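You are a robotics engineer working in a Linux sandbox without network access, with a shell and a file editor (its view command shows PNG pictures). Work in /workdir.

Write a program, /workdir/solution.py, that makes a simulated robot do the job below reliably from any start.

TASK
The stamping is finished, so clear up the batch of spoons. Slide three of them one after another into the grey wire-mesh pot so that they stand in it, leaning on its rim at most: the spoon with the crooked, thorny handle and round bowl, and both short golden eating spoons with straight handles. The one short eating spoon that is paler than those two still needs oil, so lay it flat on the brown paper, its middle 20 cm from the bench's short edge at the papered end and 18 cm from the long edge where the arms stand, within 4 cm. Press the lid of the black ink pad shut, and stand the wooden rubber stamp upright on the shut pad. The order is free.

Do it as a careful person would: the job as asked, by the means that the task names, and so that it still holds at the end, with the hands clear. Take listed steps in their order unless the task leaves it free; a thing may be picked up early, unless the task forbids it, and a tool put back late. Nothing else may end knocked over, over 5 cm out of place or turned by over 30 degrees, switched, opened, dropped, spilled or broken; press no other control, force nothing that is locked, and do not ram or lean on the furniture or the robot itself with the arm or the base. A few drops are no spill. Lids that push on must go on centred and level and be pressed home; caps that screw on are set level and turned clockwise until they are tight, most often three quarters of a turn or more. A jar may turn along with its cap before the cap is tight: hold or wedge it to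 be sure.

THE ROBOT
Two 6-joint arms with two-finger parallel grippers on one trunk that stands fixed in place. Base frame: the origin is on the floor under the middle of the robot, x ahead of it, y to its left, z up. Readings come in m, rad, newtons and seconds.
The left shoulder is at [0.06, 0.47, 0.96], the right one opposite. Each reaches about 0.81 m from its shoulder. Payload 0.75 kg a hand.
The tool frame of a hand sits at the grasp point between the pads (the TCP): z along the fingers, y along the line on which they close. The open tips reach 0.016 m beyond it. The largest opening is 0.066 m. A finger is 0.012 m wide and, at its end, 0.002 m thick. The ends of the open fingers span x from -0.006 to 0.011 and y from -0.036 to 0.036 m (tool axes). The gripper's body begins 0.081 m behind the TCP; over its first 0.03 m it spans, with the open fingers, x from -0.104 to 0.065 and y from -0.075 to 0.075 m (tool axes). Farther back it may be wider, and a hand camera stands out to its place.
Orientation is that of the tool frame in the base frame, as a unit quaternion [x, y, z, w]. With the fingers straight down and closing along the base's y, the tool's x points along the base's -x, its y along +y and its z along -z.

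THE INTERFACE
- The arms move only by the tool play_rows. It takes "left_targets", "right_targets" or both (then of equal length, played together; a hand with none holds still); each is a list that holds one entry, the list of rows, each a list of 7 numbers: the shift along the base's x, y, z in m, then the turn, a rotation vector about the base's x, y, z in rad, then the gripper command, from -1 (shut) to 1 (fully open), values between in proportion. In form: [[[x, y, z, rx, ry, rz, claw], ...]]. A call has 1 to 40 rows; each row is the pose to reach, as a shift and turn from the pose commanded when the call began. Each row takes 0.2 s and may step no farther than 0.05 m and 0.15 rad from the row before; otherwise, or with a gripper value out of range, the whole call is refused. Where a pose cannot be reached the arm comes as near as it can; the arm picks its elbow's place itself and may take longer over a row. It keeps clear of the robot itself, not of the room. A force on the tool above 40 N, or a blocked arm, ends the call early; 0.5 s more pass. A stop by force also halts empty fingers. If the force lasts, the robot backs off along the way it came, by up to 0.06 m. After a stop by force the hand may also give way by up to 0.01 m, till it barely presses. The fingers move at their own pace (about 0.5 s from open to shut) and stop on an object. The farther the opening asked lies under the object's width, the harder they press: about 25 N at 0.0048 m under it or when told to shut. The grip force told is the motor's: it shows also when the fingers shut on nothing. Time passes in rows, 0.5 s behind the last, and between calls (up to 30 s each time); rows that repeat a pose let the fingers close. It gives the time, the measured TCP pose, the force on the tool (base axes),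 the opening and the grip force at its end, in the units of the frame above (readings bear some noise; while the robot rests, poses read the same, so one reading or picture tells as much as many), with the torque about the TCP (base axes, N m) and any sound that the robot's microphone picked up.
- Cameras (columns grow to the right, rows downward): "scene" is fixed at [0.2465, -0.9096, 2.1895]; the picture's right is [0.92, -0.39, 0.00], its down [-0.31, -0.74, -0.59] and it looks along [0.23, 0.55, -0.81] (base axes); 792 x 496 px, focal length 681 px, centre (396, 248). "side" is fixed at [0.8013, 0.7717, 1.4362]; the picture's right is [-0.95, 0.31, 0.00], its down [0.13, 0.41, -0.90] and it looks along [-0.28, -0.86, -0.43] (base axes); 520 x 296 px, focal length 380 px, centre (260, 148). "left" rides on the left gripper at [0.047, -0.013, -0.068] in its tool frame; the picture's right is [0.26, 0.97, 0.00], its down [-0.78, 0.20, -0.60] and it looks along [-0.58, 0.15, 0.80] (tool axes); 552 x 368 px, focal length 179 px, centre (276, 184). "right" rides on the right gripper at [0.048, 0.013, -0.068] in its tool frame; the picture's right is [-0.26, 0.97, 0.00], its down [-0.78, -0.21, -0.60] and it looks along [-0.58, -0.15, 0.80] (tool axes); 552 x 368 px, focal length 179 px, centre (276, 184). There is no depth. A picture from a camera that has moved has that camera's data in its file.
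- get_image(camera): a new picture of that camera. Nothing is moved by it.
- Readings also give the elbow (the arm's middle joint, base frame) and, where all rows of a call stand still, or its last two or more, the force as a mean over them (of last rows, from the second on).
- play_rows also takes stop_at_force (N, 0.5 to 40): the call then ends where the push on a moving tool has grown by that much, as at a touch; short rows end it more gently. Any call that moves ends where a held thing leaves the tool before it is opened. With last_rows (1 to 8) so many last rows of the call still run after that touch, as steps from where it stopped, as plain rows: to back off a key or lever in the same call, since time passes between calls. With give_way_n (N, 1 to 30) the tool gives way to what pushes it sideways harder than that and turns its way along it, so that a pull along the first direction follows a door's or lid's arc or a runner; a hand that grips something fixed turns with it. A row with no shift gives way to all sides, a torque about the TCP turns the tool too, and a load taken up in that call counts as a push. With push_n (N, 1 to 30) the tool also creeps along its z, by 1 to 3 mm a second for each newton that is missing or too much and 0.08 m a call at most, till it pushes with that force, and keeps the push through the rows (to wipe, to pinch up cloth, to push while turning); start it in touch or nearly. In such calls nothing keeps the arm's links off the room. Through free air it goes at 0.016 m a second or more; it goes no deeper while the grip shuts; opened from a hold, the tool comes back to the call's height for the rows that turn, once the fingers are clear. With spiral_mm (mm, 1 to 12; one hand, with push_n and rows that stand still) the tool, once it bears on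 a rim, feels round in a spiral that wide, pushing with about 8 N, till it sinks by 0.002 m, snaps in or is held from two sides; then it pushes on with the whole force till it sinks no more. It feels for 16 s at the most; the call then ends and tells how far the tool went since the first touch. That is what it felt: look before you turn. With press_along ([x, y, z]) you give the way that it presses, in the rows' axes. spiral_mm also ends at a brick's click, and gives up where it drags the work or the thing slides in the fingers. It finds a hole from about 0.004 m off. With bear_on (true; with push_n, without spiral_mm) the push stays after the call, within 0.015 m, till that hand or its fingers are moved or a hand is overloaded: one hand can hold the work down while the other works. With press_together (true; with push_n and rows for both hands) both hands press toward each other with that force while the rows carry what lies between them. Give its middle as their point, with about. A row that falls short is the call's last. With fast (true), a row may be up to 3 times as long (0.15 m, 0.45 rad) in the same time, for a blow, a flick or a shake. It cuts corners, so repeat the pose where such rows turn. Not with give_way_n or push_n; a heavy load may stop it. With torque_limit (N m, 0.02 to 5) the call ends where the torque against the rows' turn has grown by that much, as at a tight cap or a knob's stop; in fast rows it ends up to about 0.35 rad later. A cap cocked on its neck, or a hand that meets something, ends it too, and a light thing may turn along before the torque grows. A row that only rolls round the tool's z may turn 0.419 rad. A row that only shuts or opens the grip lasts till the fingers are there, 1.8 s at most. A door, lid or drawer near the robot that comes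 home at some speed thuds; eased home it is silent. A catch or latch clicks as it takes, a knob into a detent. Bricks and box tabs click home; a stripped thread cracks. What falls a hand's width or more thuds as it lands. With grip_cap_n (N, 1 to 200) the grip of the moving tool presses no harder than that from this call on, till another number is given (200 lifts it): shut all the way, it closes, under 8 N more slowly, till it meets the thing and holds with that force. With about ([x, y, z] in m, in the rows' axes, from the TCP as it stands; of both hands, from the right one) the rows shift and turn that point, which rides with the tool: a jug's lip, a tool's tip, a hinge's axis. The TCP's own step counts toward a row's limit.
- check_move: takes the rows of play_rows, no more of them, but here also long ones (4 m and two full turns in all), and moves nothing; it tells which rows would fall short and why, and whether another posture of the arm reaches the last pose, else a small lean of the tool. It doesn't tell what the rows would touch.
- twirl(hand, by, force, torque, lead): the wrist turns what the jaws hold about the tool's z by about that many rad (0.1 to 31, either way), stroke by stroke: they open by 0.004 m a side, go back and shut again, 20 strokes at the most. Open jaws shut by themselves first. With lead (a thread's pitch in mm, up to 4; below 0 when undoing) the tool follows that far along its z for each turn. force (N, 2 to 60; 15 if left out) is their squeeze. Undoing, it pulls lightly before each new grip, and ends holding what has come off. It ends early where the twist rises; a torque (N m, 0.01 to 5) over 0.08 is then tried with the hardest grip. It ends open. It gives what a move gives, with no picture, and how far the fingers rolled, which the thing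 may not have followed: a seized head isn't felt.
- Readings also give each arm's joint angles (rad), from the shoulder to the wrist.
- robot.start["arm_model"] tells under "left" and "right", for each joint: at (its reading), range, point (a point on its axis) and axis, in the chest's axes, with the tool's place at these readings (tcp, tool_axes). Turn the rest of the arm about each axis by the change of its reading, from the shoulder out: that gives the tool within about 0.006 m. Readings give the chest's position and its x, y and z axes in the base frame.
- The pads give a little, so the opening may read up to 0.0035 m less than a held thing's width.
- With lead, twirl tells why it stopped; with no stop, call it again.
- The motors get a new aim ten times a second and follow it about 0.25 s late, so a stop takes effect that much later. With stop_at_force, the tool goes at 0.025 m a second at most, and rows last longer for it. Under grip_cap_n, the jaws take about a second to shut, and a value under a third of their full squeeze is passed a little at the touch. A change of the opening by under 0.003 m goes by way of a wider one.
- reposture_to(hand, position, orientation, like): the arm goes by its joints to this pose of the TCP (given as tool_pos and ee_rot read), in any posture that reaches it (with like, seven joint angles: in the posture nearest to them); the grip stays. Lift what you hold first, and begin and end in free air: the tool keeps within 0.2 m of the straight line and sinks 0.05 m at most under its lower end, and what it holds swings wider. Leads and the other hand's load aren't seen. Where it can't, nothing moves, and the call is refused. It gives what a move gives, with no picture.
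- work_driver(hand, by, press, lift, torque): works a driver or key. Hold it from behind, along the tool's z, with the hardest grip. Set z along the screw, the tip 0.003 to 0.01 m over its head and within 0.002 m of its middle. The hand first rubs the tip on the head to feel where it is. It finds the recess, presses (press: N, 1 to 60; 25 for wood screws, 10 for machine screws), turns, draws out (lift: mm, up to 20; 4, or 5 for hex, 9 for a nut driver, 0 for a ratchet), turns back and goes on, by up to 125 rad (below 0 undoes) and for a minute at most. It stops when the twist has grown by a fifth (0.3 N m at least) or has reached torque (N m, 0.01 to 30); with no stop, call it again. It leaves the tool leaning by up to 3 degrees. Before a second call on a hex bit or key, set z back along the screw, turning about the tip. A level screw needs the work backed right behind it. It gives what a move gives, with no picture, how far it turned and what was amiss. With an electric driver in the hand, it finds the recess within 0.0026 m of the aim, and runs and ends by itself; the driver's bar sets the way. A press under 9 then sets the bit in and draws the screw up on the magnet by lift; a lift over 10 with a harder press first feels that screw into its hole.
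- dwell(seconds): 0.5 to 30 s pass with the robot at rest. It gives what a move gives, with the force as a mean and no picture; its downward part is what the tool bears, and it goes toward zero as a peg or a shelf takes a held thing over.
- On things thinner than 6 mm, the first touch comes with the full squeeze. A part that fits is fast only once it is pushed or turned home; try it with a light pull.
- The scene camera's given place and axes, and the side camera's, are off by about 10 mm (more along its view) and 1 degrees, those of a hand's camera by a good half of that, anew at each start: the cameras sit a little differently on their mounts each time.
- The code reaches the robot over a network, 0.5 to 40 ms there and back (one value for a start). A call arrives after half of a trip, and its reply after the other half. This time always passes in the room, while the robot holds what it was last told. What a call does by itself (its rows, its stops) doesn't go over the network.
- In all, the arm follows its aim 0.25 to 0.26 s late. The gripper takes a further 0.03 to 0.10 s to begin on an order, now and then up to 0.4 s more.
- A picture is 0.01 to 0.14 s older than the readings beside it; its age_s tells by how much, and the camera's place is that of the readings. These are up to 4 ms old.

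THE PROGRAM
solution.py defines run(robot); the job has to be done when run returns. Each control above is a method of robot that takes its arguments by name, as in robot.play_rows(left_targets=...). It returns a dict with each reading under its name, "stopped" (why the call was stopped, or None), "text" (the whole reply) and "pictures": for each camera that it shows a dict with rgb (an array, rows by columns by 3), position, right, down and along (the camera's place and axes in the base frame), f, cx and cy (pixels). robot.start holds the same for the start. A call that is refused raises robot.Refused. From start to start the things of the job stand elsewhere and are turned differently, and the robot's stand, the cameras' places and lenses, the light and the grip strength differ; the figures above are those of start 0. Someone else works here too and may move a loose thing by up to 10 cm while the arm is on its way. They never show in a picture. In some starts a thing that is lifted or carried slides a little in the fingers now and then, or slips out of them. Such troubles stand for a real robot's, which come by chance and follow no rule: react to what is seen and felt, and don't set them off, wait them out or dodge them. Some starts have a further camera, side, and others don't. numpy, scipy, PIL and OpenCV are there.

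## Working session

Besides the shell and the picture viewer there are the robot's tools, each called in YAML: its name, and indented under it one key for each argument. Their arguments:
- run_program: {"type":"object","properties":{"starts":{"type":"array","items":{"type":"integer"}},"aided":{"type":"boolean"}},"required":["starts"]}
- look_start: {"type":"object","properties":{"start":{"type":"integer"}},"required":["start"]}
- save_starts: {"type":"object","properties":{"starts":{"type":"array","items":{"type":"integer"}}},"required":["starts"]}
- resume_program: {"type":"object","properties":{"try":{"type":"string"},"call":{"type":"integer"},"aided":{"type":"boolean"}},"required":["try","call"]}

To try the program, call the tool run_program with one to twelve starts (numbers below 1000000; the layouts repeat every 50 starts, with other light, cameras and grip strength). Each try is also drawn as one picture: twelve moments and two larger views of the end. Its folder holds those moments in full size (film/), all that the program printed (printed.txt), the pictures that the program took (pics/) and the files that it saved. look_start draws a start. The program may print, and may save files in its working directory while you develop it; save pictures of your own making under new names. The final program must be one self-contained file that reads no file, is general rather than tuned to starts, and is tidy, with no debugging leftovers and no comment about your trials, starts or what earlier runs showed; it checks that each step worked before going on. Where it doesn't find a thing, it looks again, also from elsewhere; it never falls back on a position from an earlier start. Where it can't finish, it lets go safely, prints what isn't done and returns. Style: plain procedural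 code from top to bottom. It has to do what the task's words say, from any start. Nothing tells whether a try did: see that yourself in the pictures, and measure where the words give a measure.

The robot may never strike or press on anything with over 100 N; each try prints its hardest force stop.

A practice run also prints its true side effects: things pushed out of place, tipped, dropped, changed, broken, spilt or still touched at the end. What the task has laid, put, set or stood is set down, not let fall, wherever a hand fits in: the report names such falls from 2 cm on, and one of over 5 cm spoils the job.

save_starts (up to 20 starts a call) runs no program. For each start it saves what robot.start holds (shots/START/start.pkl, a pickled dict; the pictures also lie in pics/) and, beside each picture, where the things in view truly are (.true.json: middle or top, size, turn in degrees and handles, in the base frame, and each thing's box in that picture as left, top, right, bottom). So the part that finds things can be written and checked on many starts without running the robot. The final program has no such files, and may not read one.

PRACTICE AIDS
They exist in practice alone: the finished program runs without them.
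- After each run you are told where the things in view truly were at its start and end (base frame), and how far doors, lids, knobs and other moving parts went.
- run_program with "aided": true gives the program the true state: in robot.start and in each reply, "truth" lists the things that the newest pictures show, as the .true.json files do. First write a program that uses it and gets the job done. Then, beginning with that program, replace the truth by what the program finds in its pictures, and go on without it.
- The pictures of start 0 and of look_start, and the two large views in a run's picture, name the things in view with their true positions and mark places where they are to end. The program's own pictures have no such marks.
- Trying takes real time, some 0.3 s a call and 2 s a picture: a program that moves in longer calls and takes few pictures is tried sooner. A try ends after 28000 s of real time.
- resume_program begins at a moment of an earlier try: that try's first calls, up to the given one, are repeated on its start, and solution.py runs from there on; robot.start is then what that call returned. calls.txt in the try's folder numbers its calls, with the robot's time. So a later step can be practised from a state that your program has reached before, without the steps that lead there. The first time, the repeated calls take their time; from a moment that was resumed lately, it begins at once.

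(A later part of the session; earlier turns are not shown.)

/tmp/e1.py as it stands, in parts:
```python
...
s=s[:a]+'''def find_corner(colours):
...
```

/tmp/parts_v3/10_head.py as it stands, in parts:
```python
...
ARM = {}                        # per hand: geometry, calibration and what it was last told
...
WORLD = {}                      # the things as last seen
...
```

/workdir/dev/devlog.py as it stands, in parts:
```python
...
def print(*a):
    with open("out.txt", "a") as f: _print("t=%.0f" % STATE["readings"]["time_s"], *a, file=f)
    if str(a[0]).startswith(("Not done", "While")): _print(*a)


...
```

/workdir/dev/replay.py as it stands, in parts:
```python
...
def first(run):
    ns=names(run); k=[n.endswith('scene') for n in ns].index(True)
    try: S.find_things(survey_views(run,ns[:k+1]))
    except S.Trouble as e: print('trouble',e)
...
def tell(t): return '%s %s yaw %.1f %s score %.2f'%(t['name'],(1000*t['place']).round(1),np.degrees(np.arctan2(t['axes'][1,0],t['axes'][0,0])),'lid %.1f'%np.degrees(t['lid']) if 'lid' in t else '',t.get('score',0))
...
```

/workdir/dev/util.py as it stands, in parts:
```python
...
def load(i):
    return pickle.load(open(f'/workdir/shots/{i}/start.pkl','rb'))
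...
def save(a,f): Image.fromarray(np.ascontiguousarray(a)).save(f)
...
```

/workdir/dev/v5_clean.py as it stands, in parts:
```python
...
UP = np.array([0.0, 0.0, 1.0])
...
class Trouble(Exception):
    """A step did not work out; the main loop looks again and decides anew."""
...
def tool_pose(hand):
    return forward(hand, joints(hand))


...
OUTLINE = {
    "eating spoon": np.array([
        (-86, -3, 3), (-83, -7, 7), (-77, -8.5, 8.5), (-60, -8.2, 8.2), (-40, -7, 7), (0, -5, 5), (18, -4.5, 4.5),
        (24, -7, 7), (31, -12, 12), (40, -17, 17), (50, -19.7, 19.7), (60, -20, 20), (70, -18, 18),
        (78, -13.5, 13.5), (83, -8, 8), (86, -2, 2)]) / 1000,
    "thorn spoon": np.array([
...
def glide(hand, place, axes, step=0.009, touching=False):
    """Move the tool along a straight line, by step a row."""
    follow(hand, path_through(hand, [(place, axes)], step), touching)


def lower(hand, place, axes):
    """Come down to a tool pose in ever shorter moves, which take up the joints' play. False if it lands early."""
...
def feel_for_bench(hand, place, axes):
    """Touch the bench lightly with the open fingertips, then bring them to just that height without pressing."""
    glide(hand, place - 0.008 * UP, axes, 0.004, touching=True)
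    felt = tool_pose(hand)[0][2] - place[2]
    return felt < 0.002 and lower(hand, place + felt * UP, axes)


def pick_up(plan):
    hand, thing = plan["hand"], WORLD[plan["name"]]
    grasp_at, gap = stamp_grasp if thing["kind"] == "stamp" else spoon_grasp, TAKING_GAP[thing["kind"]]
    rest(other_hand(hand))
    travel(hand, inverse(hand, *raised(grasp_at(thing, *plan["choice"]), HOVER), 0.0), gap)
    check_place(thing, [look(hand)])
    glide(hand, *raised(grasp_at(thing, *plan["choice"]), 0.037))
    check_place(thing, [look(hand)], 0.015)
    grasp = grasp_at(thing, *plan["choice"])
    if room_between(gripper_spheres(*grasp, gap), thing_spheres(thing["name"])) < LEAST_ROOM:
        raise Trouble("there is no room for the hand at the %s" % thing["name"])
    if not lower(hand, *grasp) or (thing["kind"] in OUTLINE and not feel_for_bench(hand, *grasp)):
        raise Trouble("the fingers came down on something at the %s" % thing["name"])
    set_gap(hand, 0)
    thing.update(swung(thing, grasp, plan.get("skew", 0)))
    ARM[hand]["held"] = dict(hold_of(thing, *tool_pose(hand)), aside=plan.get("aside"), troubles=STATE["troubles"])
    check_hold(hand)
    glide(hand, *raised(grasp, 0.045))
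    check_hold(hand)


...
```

View /workdir/runs/046_start191/film.png

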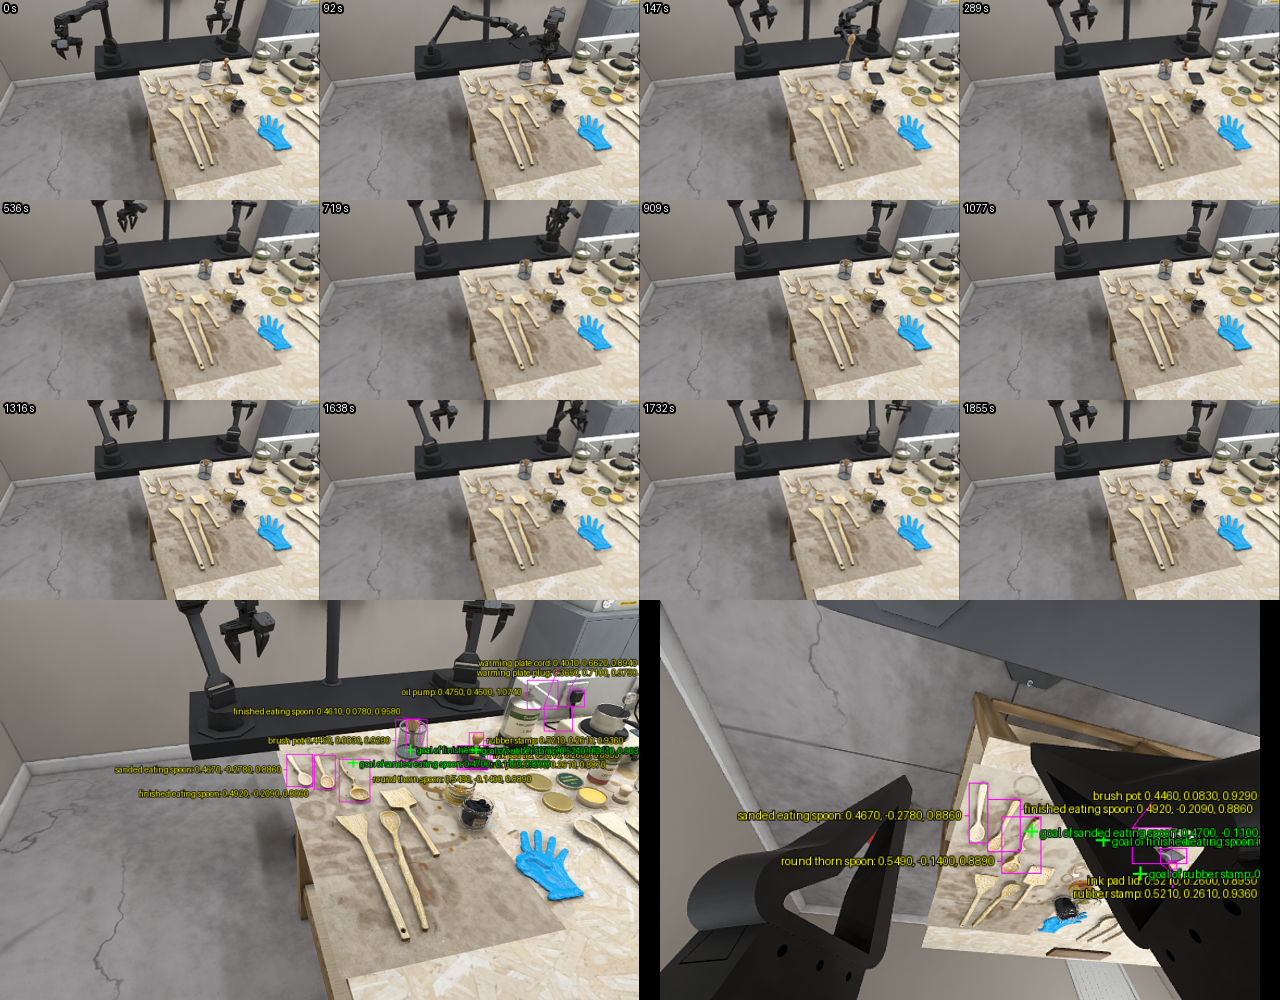

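View /workdir/runs/046_start137/film.png

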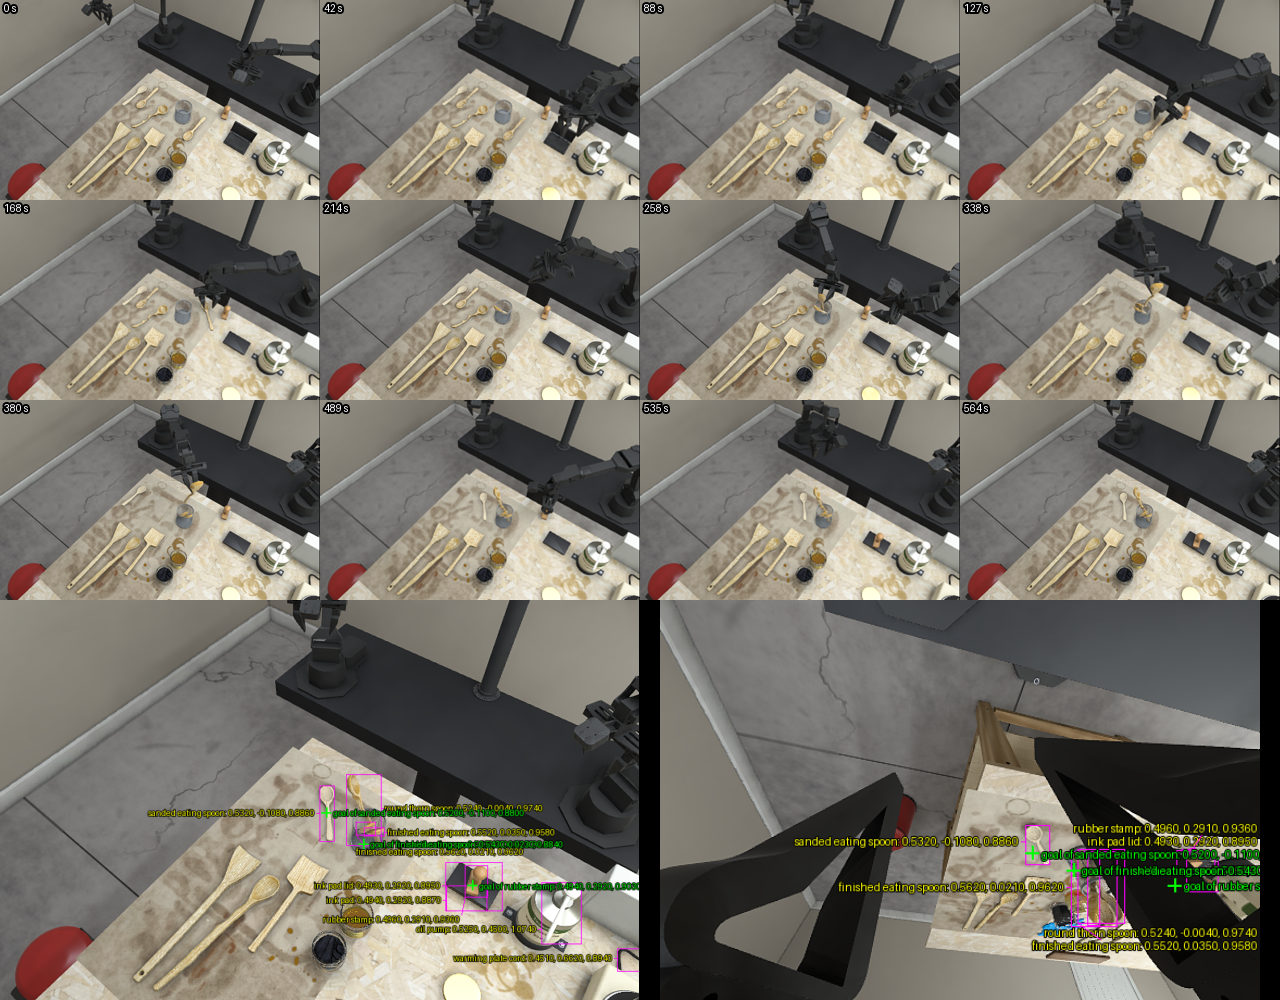

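```bash
cd /workdir/dev; grep -n "^def lower" -A26 parts/30_move.py; grep -n "^def glide" -A22 parts/30_move.py;  grep -n "^def follow" -A30 parts/30_move.py; grep -n "^def spoon_grasp" -A16 parts/50_plan.py; grep -n "^def stays_put" -A14 parts/*.py; grep -n "^def way_into_pot" -B8 -A50 parts/50_plan.py; sed -n '149,166p' /workdir/runs/046_start191/calls.txt; grep -n '"offset"' parts/*.py; sed -n 40,120p parts/70_main.py
```

```text
90:def lower(hand, place, axes):
91-    """Come down to a tool pose in ever shorter moves, which take up the joints' play. False if it lands early."""
92-    arm = ARM[hand]
93-    free_sag = arm["sag"]
94-    for height in (0.022, 0.009, 0, 0, 0):
95-        glide(hand, place + height * UP, axes, 0.006)
96-        miss = tool_pose(hand)[0] - place - height * UP
97-        if miss[2] > 0.004 and min(free_sag[2], 0) - arm["sag"][2] > 0.009:
98-            arm["sag"] = free_sag
99-            return False
100-        if height == 0 and -0.002 < miss[2] < 0.0012 and length(miss) < 0.004:
101-            break
102-    return True
103-
104-
105-def set_gap(hand, gap):
106-    ARM[hand]["grip"] = 2 * gap / OPEN_GAP - 1
107-    send(hand, [ARM[hand]["told"]] * 2)
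108-
109-
110-def hand_spheres(hand):
111-    """The spheres of an arm and its load where they now are."""
112-    return loaded_spheres(hand, joints(hand), finger_gap(hand))
113-
114-
115-def way_through(hand, corners, turn):
116-    return corners[:1] + [q for a, b in zip(corners, corners[1:]) for q in steps_between(hand, a, b, 0.04, turn)]
85:def glide(hand, place, axes, step=0.009, touching=False):
86-    """Move the tool along a straight line, by step a row."""
87-    follow(hand, path_through(hand, [(place, axes)], step), touching)
88-
89-
90-def lower(hand, place, axes):
91-    """Come down to a tool pose in ever shorter moves, which take up the joints' play. False if it lands early."""
92-    arm = ARM[hand]
93-    free_sag = arm["sag"]
94-    for height in (0.022, 0.009, 0, 0, 0):
95-        glide(hand, place + height * UP, axes, 0.006)
96-        miss = tool_pose(hand)[0] - place - height * UP
97-        if miss[2] > 0.004 and min(free_sag[2], 0) - arm["sag"][2] > 0.009:
98-            arm["sag"] = free_sag
99-            return False
100-        if height == 0 and -0.002 < miss[2] < 0.0012 and length(miss) < 0.004:
101-            break
102-    return True
103-
104-
105-def set_gap(hand, gap):
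106-    ARM[hand]["grip"] = 2 * gap / OPEN_GAP - 1
107-    send(hand, [ARM[hand]["told"]] * 2)
64:def follow(hand, path, touching=False):
65-    """Move through true joint angles; in free air, learn from where the move ends how far the arm now sags."""
66-    arm = ARM[hand]
67-    commands = []
68-    for before, q in zip([joints(hand)] + path, path):
69-        arm["slack"] = np.clip(arm["slack"] + (q - before) / 0.002, -1, 1)
70-        commands.append(command_for(hand, q - arm["offset"]))
71-    send(hand, commands)
72-    if not touching:
73-        place, axes = led(hand, read_joints(hand))
74-        arm["sag"] = np.r_[arm["told"][0] - place, turn_between(axes, arm["told"][1])]
75-
76-
77-def path_through(hand, way, step):
78-    """Joint angles along straight lines from where the tool is through these tool poses."""
79-    path = [inverse(hand, *pose, 0.0) for pose in poses_along([tool_pose(hand)] + way, step, 4 * step)]
80-    if any(q is None for q in path):
81-        raise Trouble("the %s arm cannot reach its goal" % hand)
82-    return path
83-
84-
85-def glide(hand, place, axes, step=0.009, touching=False):
86-    """Move the tool along a straight line, by step a row."""
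87-    follow(hand, path_through(hand, [(place, axes)], step), touching)
88-
89-
90-def lower(hand, place, axes):
91-    """Come down to a tool pose in ever shorter moves, which take up the joints' play. False if it lands early."""
92-    arm = ARM[hand]
93-    free_sag = arm["sag"]
94-    for height in (0.022, 0.009, 0, 0, 0):
60:def spoon_grasp(spoon, flip, pitch, lean, skew=0.0, x=NECK):
61-    """A tool pose across a lying spoon's handle at x; pitch points the fingers toward the handle's end."""
62-    before, y, after = np.mean(edges_at(OUTLINE[spoon["kind"]], x + np.array([-0.016, 0, 0.016])), 0)
63-    along = spoon["axes"] @ (0.032, after - before, 0)
64-    axes = rot_z(np.arctan2(along[1], along[0]) + skew) @ rot_x(lean) @ rot_y(np.pi + pitch) @ rot_z(np.pi * (flip > 0))
65-    pinch = carried(spoon, (x, y, SPOON_MIDDLE[spoon["kind"]]))
66-    return off_bench(pinch - axes @ PINCH - 0.01 * UP, axes, TAKING_GAP[spoon["kind"]])
67-
68-
69-def swung(thing, grasp, skew):
70-    """The thing as fingers that close askew turn it."""
71-    pinch = grasp[0] + grasp[1] @ PINCH
72-    return dict(thing, place=pinch + rot_z(skew) @ (thing["place"] - pinch), axes=rot_z(skew) @ thing["axes"])
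73-
74-
75-def room_to_lift(spoon, grasp, skew, obstacles):
76-    """The spoon's room as it swings and rises; how close it already lies to things is not held against it."""
parts/45_find.py:239:def stays_put(thing, views):
parts/45_find.py-240-    fit = fit_standing(thing, past_pot(views), 0.025, 0.3)
parts/45_find.py-241-    return fit["score"] > LEAST_NEAR[thing["kind"]] and length(fit["place"] - thing["place"]) < 0.018
parts/45_find.py-242-
parts/45_find.py-243-
parts/45_find.py-244-def refind(thing, views):
parts/45_find.py-245-    """Fit a standing thing anew near where it was; what stands in the pot goes with it."""
parts/45_find.py-246-    before = thing["place"]
parts/45_find.py-247-    confirm(thing, fit_standing(thing, past_pot(views), 0.025, 0.3), LEAST_NEAR[thing["kind"]], views)
parts/45_find.py-248-    for spoon in WORLD.values():
parts/45_find.py-249-        if thing["kind"] == "pot" and in_pot(spoon):
parts/45_find.py-250-            spoon["place"] = spoon["place"] + thing["place"] - before
parts/45_find.py-251-
parts/45_find.py-252-
parts/45_find.py-253-def refind_held(hand, views):
82-def spoon_in_pot(kind, azimuth, lean, spin, out, aside, lift=0.0):
83-    """The pose of a spoon that leans toward the azimuth; its handle's end is out and aside from the pot's middle."""
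84-    axes = rot_z(azimuth) @ rot_y(lean - np.pi / 2) @ rot_x(spin)
85-    foot = WORLD["pot"]["place"] + rot_z(azimuth) @ (out, aside, POT_FLOOR + lift)
86-    end = OUTLINE[kind][0]
87-    return foot - axes @ (end[0], end[1:].mean(), SPOON_MIDDLE[kind]), axes
88-
89-
90:def way_into_pot(held, azimuth, lean, spin, out, aside, lift):
91-    """Tool poses from above the pot down to where the spoon is let go."""
92-    way = []
93-    for share in (1.0, 0.75, 0.5, 0.25, 0.0):
94-        foot = np.array([out, aside]) * (1 - 0.6 * share)
95-        height = lift + share * (POT_HEIGHT + 0.015 - lift)
96-        way.append(tool_for(held, *spoon_in_pot(held["thing"]["kind"], azimuth, lean, spin, *foot, height)))
97-    return way
98-
99-
100-POT_CHOICES = [-np.pi, 0.13, -1.1, -0.028, -0.016, 0.003], [np.pi, 0.6, 1.1, 0.018, 0.016, 0.014]
101-
102-
103-def rate_potting(hand, held, choice, obstacles):
104-    """Besides room, this favours a spoon set down near the wall and leaning away, so that the next can follow."""
105-    azimuth, lean, spin, out, _, lift = choice
106-    way = way_into_pot(held, *choice)
107-    room = room_along(hand, way[::2] + [backed_off(way[-1])], LETTING_GAP[held["thing"]["kind"]], obstacles)
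108-    if room == UNFIT:
109-        return UNFIT, UNFIT
110-    spoon = np.array([spheres_of(in_hand(held, *pose)) for pose in way])
111-    entering = room_between(spoon[:3].reshape(-1, 4), obstacles)
112-    inside = room_between(spoon[3:].reshape(-1, 4), obstacles)
113-    return (1.5 * merit(room, 0.012) + merit(entering) + merit(inside, 0.006) + 0.35 * out - 0.4 * lift
114-            + 0.005 * np.cos(azimuth) - 0.003 * spin ** 2 + 0.02 * min(lean, 0.2)), min(room, entering + 0.005)
115-
116-
117-def laid(held, spot, yaw):
118-    """The tool pose that sets the held thing down at a spot as it was picked up, but turned by yaw."""
119-    thing = held["thing"]
120-    return tool_for(held, np.r_[spot, thing["place"][2] + 0.0015], rot_z(yaw) @ thing["axes"])
121-
122-
123-def rate_laying(hand, held, spot, yaw, obstacles):
124-    pose = laid(held, spot, yaw)
125-    room = room_down_to(hand, pose, held["thing"], obstacles)
126-    free = room_between(spheres_of(in_hand(held, *pose)), obstacles)
127-    return merit(room) + 1.5 * merit(free), min(room, free)
128-
129-
130-OILING_CHOICES = [-0.015, -0.015, -np.pi], [0.015, 0.015, np.pi]
131-
132-
133-def rate_oiling(hand, held, choice, obstacles):
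134-    worth, room = rate_laying(hand, held, STATE["corner"] + OILING_SPOT + choice[:2], choice[2], obstacles)
135-    return worth - 0.4 * length(choice[:2]), room
136-
137-
138-ASIDE_CHOICES = [-0.15, -0.15, -np.pi, -1, -1], [0.15, 0.15, np.pi, 1, 1]
139-
140-
149 312.0 s play_rows
150 312.9 s play_rows
151 315.9 s play_rows
152 315.9 s get_image
153 318.9 s play_rows
154 318.9 s get_image
155 322.3 s play_rows
156 324.2 s play_rows
157 324.2 s get_image
158 326.8 s play_rows
159 326.8 s get_image
160 330.2 s play_rows
161 331.7 s play_rows
162 331.7 s get_image
163 333.9 s play_rows
164 333.9 s get_image
165 367.6 s play_rows
166 367.7 s get_image
parts/10_head.py:124:            "offset": np.zeros(6),          # true joint angles less their readings
parts/10_head.py:169:    reading = q - arm["offset"]
parts/10_head.py:183:    return read_joints(hand) + ARM[hand]["offset"]
parts/20_camera.py:221:        ARM[hand]["offset"] = ARM[hand]["usual offset"] = offset
parts/20_camera.py:232:    view = place_view(view, arm["offset"])
parts/20_camera.py:236:        arm["offset"] = robust_fit(lambda x: (back_project(place_view(view, x), pixels) - there)[:, :2],
parts/20_camera.py:237:                                   arm["offset"], arm["usual offset"], PLAY, (0.003, 0.002, 0.0015))
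parts/20_camera.py:238:    return place_view(view, arm["offset"])
parts/30_move.py:70:        commands.append(command_for(hand, q - arm["offset"]))
parts/40_fit.py:89:            view = blot_out(view, np.vstack([arm_spheres(hand, q + ARM[hand]["offset"], gap), spheres(upper, 0.05)]))
    def turn_of(name):
        by_pot = length(WORLD[name]["place"] - WORLD["pot"]["place"]) if "golden" in name else 0
        return begun.count(name) // 3, list(GOALS).index(name.replace("other ", "")) + by_pot

    for name in sorted(filter(can_finish, undone()), key=turn_of):
        yield {"pad": plan_lid, "stamp": plan_stamp}.get(name, plan_spoon)(WORLD[name])
        if "spoon" in name and begun.count(name) < 3:
            yield plan_shift(WORLD[name])


def begin_next(begun):
    """Carry out the first plan that leaves ample room, or else the least cramped."""
    cramped = []
    for plan in plans(begun):
        if plan["room"] >= AMPLE_ROOM / (1 + 2 * begun.count(plan["name"])):
            break
        cramped.append(plan)
    else:
        plan = max(cramped, key=lambda plan: plan["room"], default=None)
    if plan is None or plan["room"] < LEAST_ROOM:
        raise Trouble("what is left to do is out of sight or out of reach")
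    begun.append(plan["name"])
    (shut_lid if plan["name"] == "pad" else pick_up)(plan)


def deliver(hand):
    """Take the held thing to its place; if that is cramped or has failed twice, lay it aside for a fresh grasp."""
    held = ARM[hand]["held"]
    name = held["thing"]["name"]
    if not held["aside"] and can_finish(name) and STATE["troubles"] < held["troubles"] + 2:
        try:
            {"stamp": stand_on_pad, "pale spoon": lay_for_oiling}.get(name, slide_into_pot)(hand)
        except Cramped as trouble:
            print("Taking a fresh grasp:", trouble)
    if ARM[hand]["held"]:
        rest(other_hand(hand))
        put_aside(hand)


def work():
    """Look, do what is left, and look again, until a survey shows that all is done."""
    begun, progress = [], []
    while STATE["troubles"] < MOST_TROUBLES and len(begun) < 30 and progress.count(len(begun)) < MOST_IN_A_ROW:
        try:
            for hand in HANDS:
                withdraw(hand)
            find_things(survey() + STATE["doubts"][-6:])
            if not undone():
                return
            while undone() and len(begun) < 30:
                if not held_names():
                    begin_next(begun)
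                for hand in HANDS:
                    if ARM[hand]["held"]:
                        deliver(hand)
        except (Trouble, STATE["robot"].Refused) as trouble:
            print("Looking again:", trouble)
            STATE["troubles"] += 1
            progress.append(len(begun))


def clear_hands():
    """Set down what a hand still holds and take both hands away from the bench."""
    for hand in HANDS * 3:
        try:
            withdraw(hand)
            if ARM[hand]["held"]:
                put_aside(hand)
            rest(hand)
        except (Trouble, STATE["robot"].Refused) as trouble:
            print("While clearing the hands:", trouble)
            STATE["troubles"] += 1


def run(robot):
    STATE["robot"], STATE["readings"] = robot, robot.start
    set_up_arms(robot.start)
    work()
    clear_hands()
    for name in undone():
        print("Not done, or not seen to be done:", GOALS[name])
```

```bash
cd /workdir/dev; ls /workdir/runs/046_start191/pics | grep png | sed 's/.png//' | tr '\n' ' ' | cut -c1-2200; echo; ls /workdir/runs/046_start137/pics | grep png | sed 's/.png//' | tr '\n' ' '; echo; ls /workdir/runs/046_start189/pics | grep png | sed 's/.png//' | tr '\n' ' '; cat mont.py
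```

```text
000_left 000_right 000_scene 000_side 007_right 011_right 015_right 017_right 022_left 025_left 029_left 031_left 034_left 036_scene 042_left 043_right 044_scene 047_left 048_right 049_scene 055_left 056_right 057_scene 063_left 066_left 087_right 088_left 089_scene 095_right 096_scene 099_right 104_left 105_scene 110_right 112_right 123_right 126_right 129_right 132_right 135_left 137_left 141_left 143_left 145_left 147_scene 151_right 153_right 164_right 167_right 171_right 173_right 177_left 179_left 183_left 185_left 188_left 190_scene 193_right 195_right 203_right 207_right 210_right 212_right 216_left 218_left 222_left 224_left 226_left 228_scene 232_left 234_left 244_right 245_left 246_scene 250_right 251_scene 255_right 256_left 261_right 263_right 273_right 276_right 279_right 281_right 286_left 288_left 291_left 293_left 295_left 297_scene 300_right 302_right 310_right 313_right 316_right 318_right 323_left 325_left 328_left 330_left 333_left 335_scene 338_right 340_right 349_right 352_right 355_right 357_right 362_left 364_left 367_left 369_left 372_left 374_scene 378_right 380_right 392_right 395_right 398_right 400_right 404_left 407_left 410_left 412_left 414_left 416_scene 419_right 422_right 426_right 428_right 432_left 434_left 437_left 439_left 442_left 444_scene 447_right 450_right 453_right 456_right 459_left 461_left 464_left 466_left 469_left 471_scene 475_right 477_right 489_right 492_right 495_right 497_right 500_left 502_left 505_left 507_left 510_left 512_scene 516_right 519_right 522_right 524_right 529_left 531_left 534_left 536_left 538_left 540_scene 543_right 546_right 549_right 551_right 554_left 556_left 560_left 562_left 564_left 566_scene 568_right 570_right 579_right 582_right 585_right 587_right 592_left 594_left 597_left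 599_left 601_left 603_scene 606_right 609_right 612_right 614_right 618_left 620_left 623_left 625_left 628_left 630_scene 633_right 635_right 638_right 640_right 643_left 645_left 648_left 650_left 652_left 654_scene 656_right 658_right 667_right 669_right 672_right 674_right 678_left 680_left 685_left 687_left 690_left 692_scene 694_right 696_right 705_right 708_right 711_right 713_right 717_left 719_left 

000_left 000_right 000_scene 000_side 007_right 010_right 014_right 016_right 021_left 024_left 028_left 030_left 033_left 035_scene 042_left 043_right 044_scene 047_left 048_right 049_scene 055_left 056_right 057_scene 063_left 065_left 081_left 088_left 090_left 093_left 111_right 112_left 113_scene 119_right 120_scene 123_right 129_left 130_scene 135_right 137_right 153_left 154_right 155_scene 161_left 162_scene 165_left 170_right 171_scene 174_right 176_right 190_right 197_right 201_right 203_right 220_left 221_right 222_scene 228_left 229_scene 235_right 237_left 239_left 243_left 245_left 247_left 249_scene 253_left 254_right 255_scene 261_left 262_scene 265_left 269_right 270_scene 275_right 277_right 296_right 303_right 308_left 310_left 321_right 322_left 323_scene 327_right 328_scene 332_right 333_left 339_right 342_right 346_right 348_right 351_left 353_left 356_left 358_left 360_left 363_scene 
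000_left 000_right 000_scene 000_side 007_right 010_right 014_right 016_right 021_left 024_left 028_left 030_left 033_left 035_scene 042_left 043_right 044_scene 047_left 048_right 049_scene 055_left 056_right 057_scene 062_right 064_right 083_left 084_right 085_scene 091_left 092_scene 095_left 101_right 102_scene 107_left 109_left 125_right 126_left 127_scene 133_right 134_left 135_scene 146_right 147_left 148_scene 156_right 157_left 158_scene 163_right 164_left 165_scene 171_left 178_left 182_right 184_right 201_left 202_right 203_scene 209_left 210_scene 213_left 218_right 219_scene 223_right 225_right 244_left 245_right 246_scene 252_left 253_scene 259_right 261_left 263_left 267_left 269_left 271_left 273_scene 279_left 280_right 281_scene 287_left 288_scene 291_left 295_right 296_scene 300_right 302_right 315_right 321_right 326_left 328_left 339_right 340_left 341_scene 345_right 346_scene 350_right 351_left 359_right 362_right 366_right 368_right 371_left 373_left 376_left 378_left 380_left 382_scene import sys
from PIL import Image, ImageDraw
run=sys.argv[1]; cols=int(sys.argv[2]); names=sys.argv[3:]
W,H=552,368
out=Image.new('RGB',(W*cols,H*((len(names)+cols-1)//cols)))
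for k,n in enumerate(names):
    im=Image.open('/workdir/runs/%s/pics/%s.png'%(run,n)).convert('RGB')
    if im.size!=(W,H): im=im.resize((W,int(W*im.size[1]/im.size[0])),Image.LANCZOS)
    ImageDraw.Draw(im).text((5,5),n,fill='yellow')
    out.paste(im,(W*(k%cols),H*(k//cols)))
out.save('/tmp/mont.png')
```

```bash
cd /workdir/dev; python3 mont.py 046_start137 3 220_left 221_right 228_left 237_left 253_left 261_left; cp /tmp/mont.png /tmp/m1.png; python3 mont.py 046_start189 3 244_left 245_right 252_left 261_left 279_left 287_left; python3 -c "
from PIL import Image
a=Image.open('/tmp/m1.png');b=Image.open('/tmp/mont.png');o=Image.new('RGB',(a.width,a.height*2));o.paste(a,(0,0));o.paste(b,(0,a.height));o.save('/tmp/mont.png')"
cat > /tmp/r191.py <<'E'
import sys; sys.path.insert(0,'/workdir/dev')
from replay import *
run=sys.argv[1]; first(run)
for h in S.HANDS: print(h,np.degrees(S.ARM[h]['offset']).round(2),{k:np.round(v,4) for k,v in S.ARM[h].items() if 'mount' in k})
for t in S.WORLD.values(): print(tell(t))
E
timeout 60 python3 /tmp/r191.py 046_start191; sed -n 118,130p parts/10_head.py
```

```text
            "mirror": np.sign(model["axis"][0][2]),
            "upper": length(upper),
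            "bend": np.arcsin(np.cross(UP, upper) @ model["axis"][1] / length(upper)) - model["at"][1],
            "fore": length(point[5] - point[3]),
            "tool": length(model["tcp"] - point[5]),
            "range": np.array(model["range"])[JOINTS],
            "offset": np.zeros(6),          # true joint angles less their readings
            "slack": np.zeros(6),           # where in its friction band each joint stands, -1 to 1
            "sag": np.zeros(6),             # shift and turn from the tool's pose as read to its command
            "grip": 1.0,
            "held": None,
        }
        ARM[hand]["told"] = forward(hand, read_joints(hand))
Traceback (most recent call last):
  File "/tmp/r191.py", line 4, in <module>
    for h in S.HANDS: print(h,np.degrees(S.ARM[h]['offset']).round(2),{k:np.round(v,4) for k,v in S.ARM[h].items() if 'mount' in k})
                                                                         ~~~~~~~~^^^^^
    return _wrapfunc(a, 'round', decimals=decimals, out=out)
    return _wrapit(obj, method, *args, **kwds)
    conv = _array_converter(obj)
ValueError: setting an array element with a sequence. The requested array has an inhomogeneous shape after 2 dimensions. The detected shape was (2, 3) + inhomogeneous part.
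```

View /tmp/mont.png

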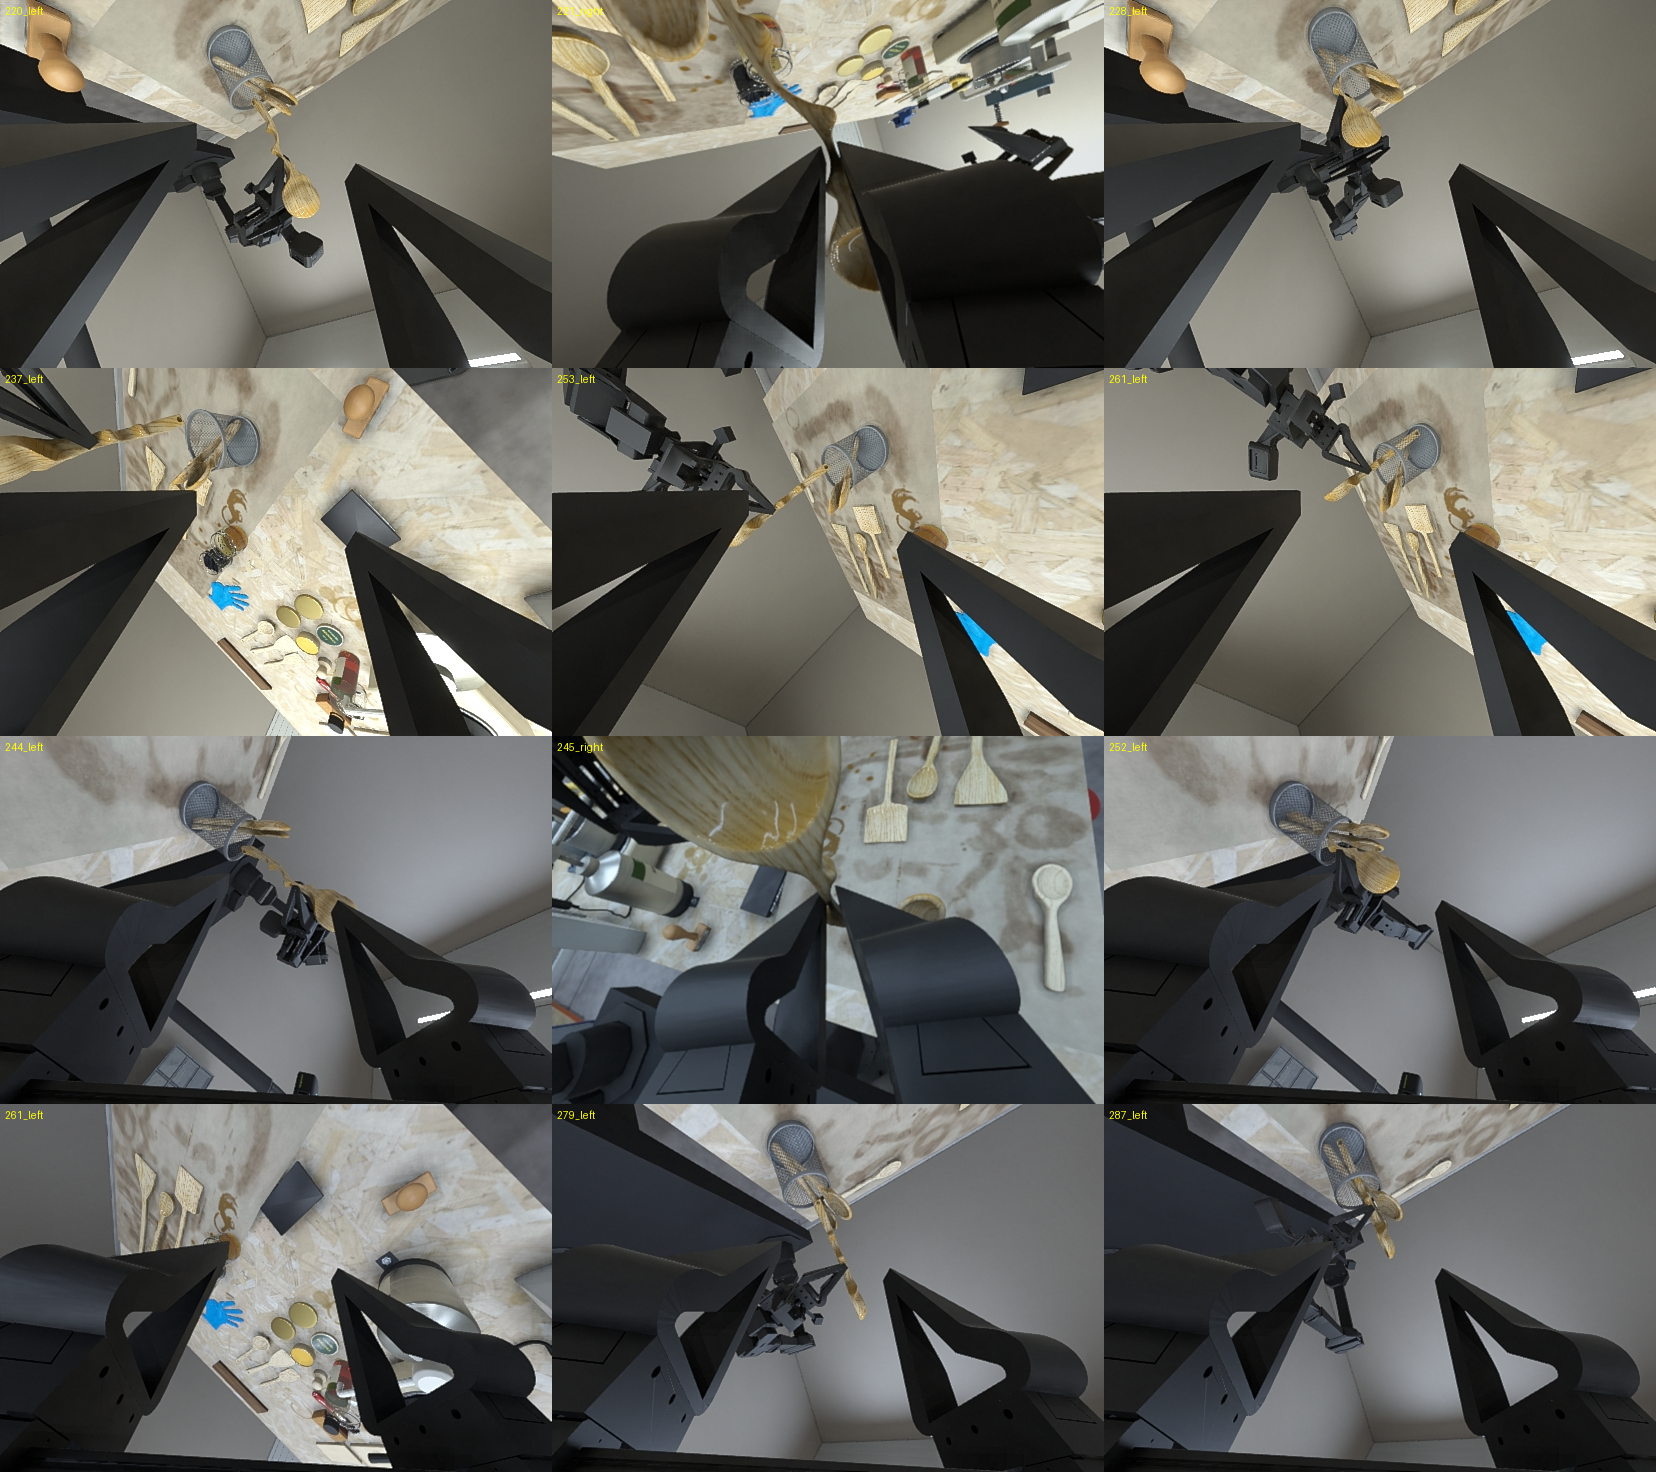

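```bash
cd /workdir/dev; ls -ld --time-style=full-iso /workdir/runs/046_*/film.png | awk '{print $7,$9}' | sort; python3 - <<'E'
from PIL import Image
def c(run,n,x,y,r): return Image.open(f'/workdir/runs/{run}/pics/{n}.png').convert('RGB').crop((x-r,y-r,x+r,y+r)).resize((400,400),Image.LANCZOS)
import json,numpy as np
def at(run,n,p):
    j=json.load(open(f'/workdir/runs/{run}/pics/{n}.json')); d=np.array(p)-j['position']; z=d@j['along']
    return c(run,n,int(j['cx']+j['f']*(d@j['right'])/z),int(j['cy']+j['f']*(d@j['down'])/z),int(j['f']*0.13/z))
T=[at('046_start137',n,(.526,.006,.97)) for n in ('220_left','228_left','222_scene','229_scene')]+[at('046_start189',n,(.391,-.133,.97)) for n in ('244_left','252_left','246_scene','253_scene')]
o=Image.new('RGB',(1600,800))
for k,t in enumerate(T): o.paste(t,(400*(k%4),400*(k//4)))
o.save('/tmp/mont.png')
E
sed -i "s/,{k:np.round.*/)/" /tmp/r191.py; timeout 60 python3 /tmp/r191.py 046_start191; grep -n "^def refind_held" -A22 parts/45_find.py; grep -n "^def fit_held" -A34 parts/40_fit.py
```

```text
00:00:00.000000000 /workdir/runs/046_start135/film.png
00:00:00.000000000 /workdir/runs/046_start137/film.png
00:00:00.000000000 /workdir/runs/046_start144/film.png
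00:00:00.000000000 /workdir/runs/046_start152/film.png
00:00:00.000000000 /workdir/runs/046_start160/film.png
00:00:00.000000000 /workdir/runs/046_start173/film.png
00:00:00.000000000 /workdir/runs/046_start186/film.png
00:00:00.000000000 /workdir/runs/046_start189/film.png
00:00:00.000000000 /workdir/runs/046_start191/film.png
00:00:00.000000000 /workdir/runs/046_start195/film.png
00:00:00.000000000 /workdir/runs/046_start208/film.png
00:00:00.000000000 /workdir/runs/046_start219/film.png
right [ 0.26 -0.09  0.05 -0.96  0.51  2.83]
left [ 0.71 -0.08  0.17 -0.98  0.67 -2.05]
clutter [ 286. -310.  880.] yaw 0.0  score 0.00
bottle [444. 448. 880.] yaw 0.0  score 0.00
pad [515.5 259.3 880. ] yaw -103.6 lid 100.3 score 0.49
pot [440.7  81.2 880. ] yaw 6.3  score 0.43
stamp [380.  252.7 880. ] yaw 161.6  score 0.61
thorn spoon [ 543.8 -143.1  880. ] yaw 3.3  score 0.57
golden spoon [ 486.7 -210.8  880. ] yaw 0.6  score 0.73
other golden spoon [540.1 114.  880. ] yaw 87.8  score 0.60
pale spoon [ 461.9 -279.7  880. ] yaw 10.1  score 0.63
253:def refind_held(hand, views):
254-    """See how the held thing now sits in the fingers."""
255-    steady, slid = fit_in_hand(hand, views, False), fit_in_hand(hand, views, True)
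256-    fit = slid if slid["score"] > steady["score"] + 0.07 else steady
257-    if fit["score"] < LEAST_LIFTED:
258-        raise Trouble("the %s is not seen in the %s hand" % (fit["name"], hand))
259-    ARM[hand]["held"].update(hold_of(fit, *tool_pose(hand)), thing=WORLD[fit["name"]])
260-
261-
262-def refind_in_pot(spoon, views):
263-    """Check that the spoon stands in the pot, and see how the others in there have shifted."""
264-    confirm(spoon, fit_in_pot(spoon, views), LEAST_LIFTED, views)
265-    for other in WORLD.values():
266-        if in_pot(other) and other is not spoon:
267-            fit = fit_in_pot(other, views)
268-            if fit["score"] > LEAST_LIFTED:
269-                other.update(fit)
270-
271-
```

View /tmp/mont.png

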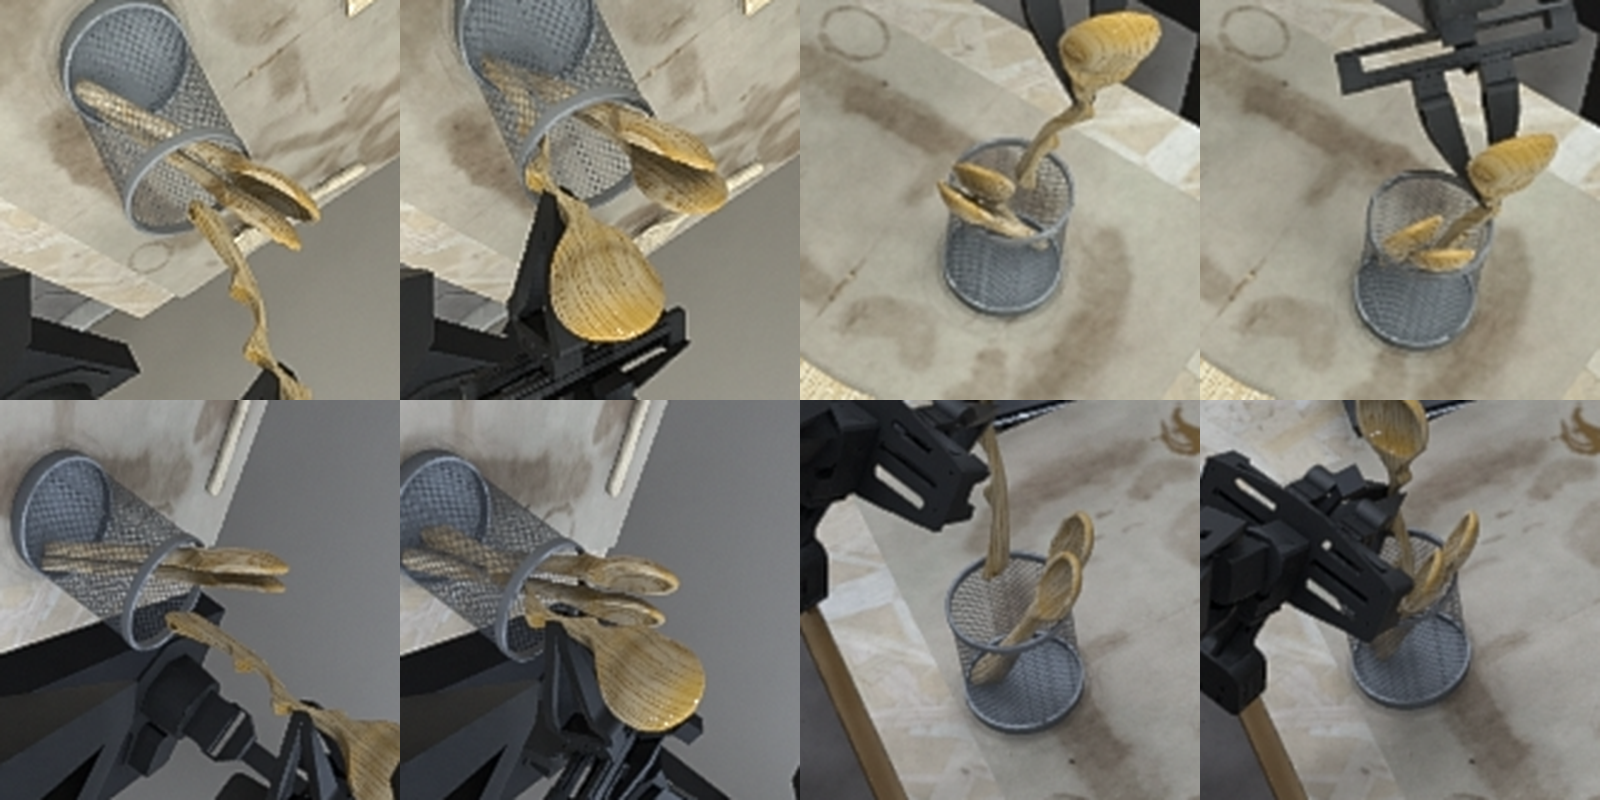

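```bash
cd /workdir/dev; cat > /tmp/e2.py <<'E'
import sys; sys.path.insert(0,'/workdir/dev')
def sub(f,a,b):
    f='/workdir/dev/parts/'+f; s=open(f).read(); assert s.count(a)==1,(f,a); open(f,'w').write(s.replace(a,b))
sub('60_steps.py','''    """Touch the bench lightly with the open fingertips, then bring them to just that height without pressing."""
    glide(hand, place - 0.008 * UP, axes, 0.004, touching=True)
    felt = tool_pose(hand)[0][2] - place[2]
    return felt < 0.002 and lower(hand, place + felt * UP, axes)
''','''    """Touch the bench lightly with the open fingertips, then bring them to just that height without pressing.

    False if they land too high; a hand that has done so twice takes the bench to lie higher than it looks."""
    def height():
        return tool_pose(hand)[0][2] - place[2]

    landings = ARM[hand]["high landings"]
    trusting = len(landings) > 1
    rise = trusting * np.clip(landings[-1] if landings else 0, 0.004, 0.008)
    if lower(hand, place + rise * UP, axes) or (trusting and height() < 0.016):
        glide(hand, place + (rise - 0.008) * UP, axes, 0.004, touching=True)
        if height() < 0.002 + 1.5 * rise and (lower(hand, place + height() * UP, axes) or trusting):
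            return True
    landings.append(height())
    return False
''')
sub('60_steps.py','''    if not lower(hand, *grasp) or (thing["kind"] in OUTLINE and not feel_for_bench(hand, *grasp)):
        raise Trouble("the fingers came down on something at the %s" % thing["name"])
''','''    if not (feel_for_bench if thing["kind"] in OUTLINE else lower)(hand, *grasp):
        early = 1000 * (tool_pose(hand)[0] - grasp[0])[2]
        raise Trouble("the %s hand landed %.0f mm too high at the %s" % (hand, early, thing["name"]))
''')
sub('10_head.py','''            "grip": 1.0,
''','''            "high landings": [],            # by how much the fingertips have stopped short of the bench as seen
            "grip": 1.0,
''')
E
python3 /tmp/e2.py && sed -i 's/    rise = trusting \* np.clip(landings\[-1\] if landings else 0, 0.004, 0.008)/    rise = np.clip(landings[-1], 0.004, 0.008) if trusting else 0/' parts/60_steps.py && ./build.sh && cp ../solution.py v6_clean.py; diff v5_clean.py v6_clean.py; awk 'length>120' ../solution.py | wc -l; python3 -c "import sys; sys.path.insert(0,'/workdir'); import solution"; rm -rf /workdir/__pycache__; awk '{d=$2-p; p=$2; printf "%s:%.1f%s ", $1, d, ($4=="get_image"?"G":"")}' /workdir/runs/046_start191/calls.txt | cut -c600-2300; echo
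```

```text
126a127
>             "high landings": [],            # by how much the fingertips have stopped short of the bench as seen
1627,1630c1628,1642
<     """Touch the bench lightly with the open fingertips, then bring them to just that height without pressing."""
<     glide(hand, place - 0.008 * UP, axes, 0.004, touching=True)
<     felt = tool_pose(hand)[0][2] - place[2]
<     return felt < 0.002 and lower(hand, place + felt * UP, axes)
---
>     """Touch the bench lightly with the open fingertips, then bring them to just that height without pressing.
> 
>     False if they land too high; a hand that has done so twice takes the bench to lie higher than it looks."""
>     def height():
>         return tool_pose(hand)[0][2] - place[2]
> 
>     landings = ARM[hand]["high landings"]
>     trusting = len(landings) > 1
>     rise = np.clip(landings[-1], 0.004, 0.008) if trusting else 0
>     if lower(hand, place + rise * UP, axes) or (trusting and height() < 0.016):
>         glide(hand, place + (rise - 0.008) * UP, axes, 0.004, touching=True)
>         if height() < 0.002 + 1.5 * rise and (lower(hand, place + height() * UP, axes) or trusting):
>             return True
>     landings.append(height())
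>     return False
1644,1645c1656,1658
<     if not lower(hand, *grasp) or (thing["kind"] in OUTLINE and not feel_for_bench(hand, *grasp)):
<         raise Trouble("the fingers came down on something at the %s" % thing["name"])
---
>     if not (feel_for_bench if thing["kind"] in OUTLINE else lower)(hand, *grasp):
>         early = 1000 * (tool_pose(hand)[0] - grasp[0])[2]
>         raise Trouble("the %s hand landed %.0f mm too high at the %s" % (hand, early, thing["name"]))
0
 84:4.1 85:3.5 86:3.1 87:0.0G 88:0.4G 89:6.4 90:3.1 91:3.8 92:0.0G 93:1.8 94:0.0G 95:1.2 96:1.1 97:0.9 98:0.8 99:1.3 100:3.8 101:3.3 102:2.3 103:0.1G 104:3.3 105:1.5 106:0.0G 107:3.4 108:2.3 109:0.0G 110:2.6 111:0.0G 112:3.6 113:3.7 114:0.0G 115:3.2 116:0.0G 117:3.2 118:2.1 119:0.0G 120:2.6 121:0.0G 122:3.6 123:0.0G 124:2.1 125:0.0G 126:33.4 127:3.1 128:0.0G 129:1.7 130:0.0G 131:1.1 132:1.1 133:1.0 134:0.9 135:1.4 136:3.3 137:3.1 138:3.4 139:2.9 140:0.0G 141:3.2 142:2.1 143:0.1G 144:3.3 145:1.8 146:0.0G 147:2.5 148:0.1G 149:3.3 150:0.9 151:3.0 152:0.0G 153:3.0 154:0.0G 155:3.4 156:1.9 157:0.0G 158:2.6 159:0.0G 160:3.4 161:1.5 162:0.0G 163:2.2 164:0.0G 165:33.7 166:0.1G 167:1.5 168:0.0G 169:1.3 170:1.1 171:1.0 172:1.3 173:3.8 174:3.4 175:2.5 176:0.1G 177:3.1 178:1.6 179:0.0G 180:3.6 181:2.2 182:0.0G 183:2.6 184:0.0G 185:3.3 186:1.6 187:3.5 188:0.0G 189:3.2 190:0.0G 191:3.2 192:2.1 193:0.0G 194:2.6 195:0.0G 196:3.5 197:0.1G 198:2.7 199:0.0G 200:33.4 201:3.1 202:0.1G 203:1.5 204:0.0G 205:1.5 206:1.2 207:1.0 208:0.7 209:1.4 210:1.7 211:3.4 212:0.8 213:4.5 214:0.0G 215:0.2G 216:0.1G 217:2.3 218:1.1 219:1.0 220:0.0G 221:0.2G 222:1.1 223:1.1 224:2.3 225:0.1G 226:0.2G 227:4.5 228:5.8 229:3.1 230:3.8 231:0.0G 232:1.5 233:0.0G 234:1.1 235:1.2 236:0.9 237:0.9 238:1.4 239:3.7 240:3.6 241:2.1 242:0.0G 243:3.4 244:1.3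 245:0.1G 246:3.3 247:1.7 248:0.1G 249:2.7 250:0.0G 251:3.6 252:1.5 253:3.2 254:0.0G 255:2.9 256:0.1G 257:3.4 258:2.6 259:0.0G 260:2.9 261:0.1G 262:2.9 263:0.0G 264:2.6 265:0.0G 266:33.7 267:0.1G 268:1.7 269:0.0G 270:1.1 271:1.2 272:0.9 273:1.4 274:3.7 275:3.5 276:2.4 277:0.0G 278:3.2 279:1.5 280:0.0G 281:3.4 282:2.1 283:0.0G 284:2.6 285:0.0G 286:3.4 287:1.9 288:2.9 289:0.1
```

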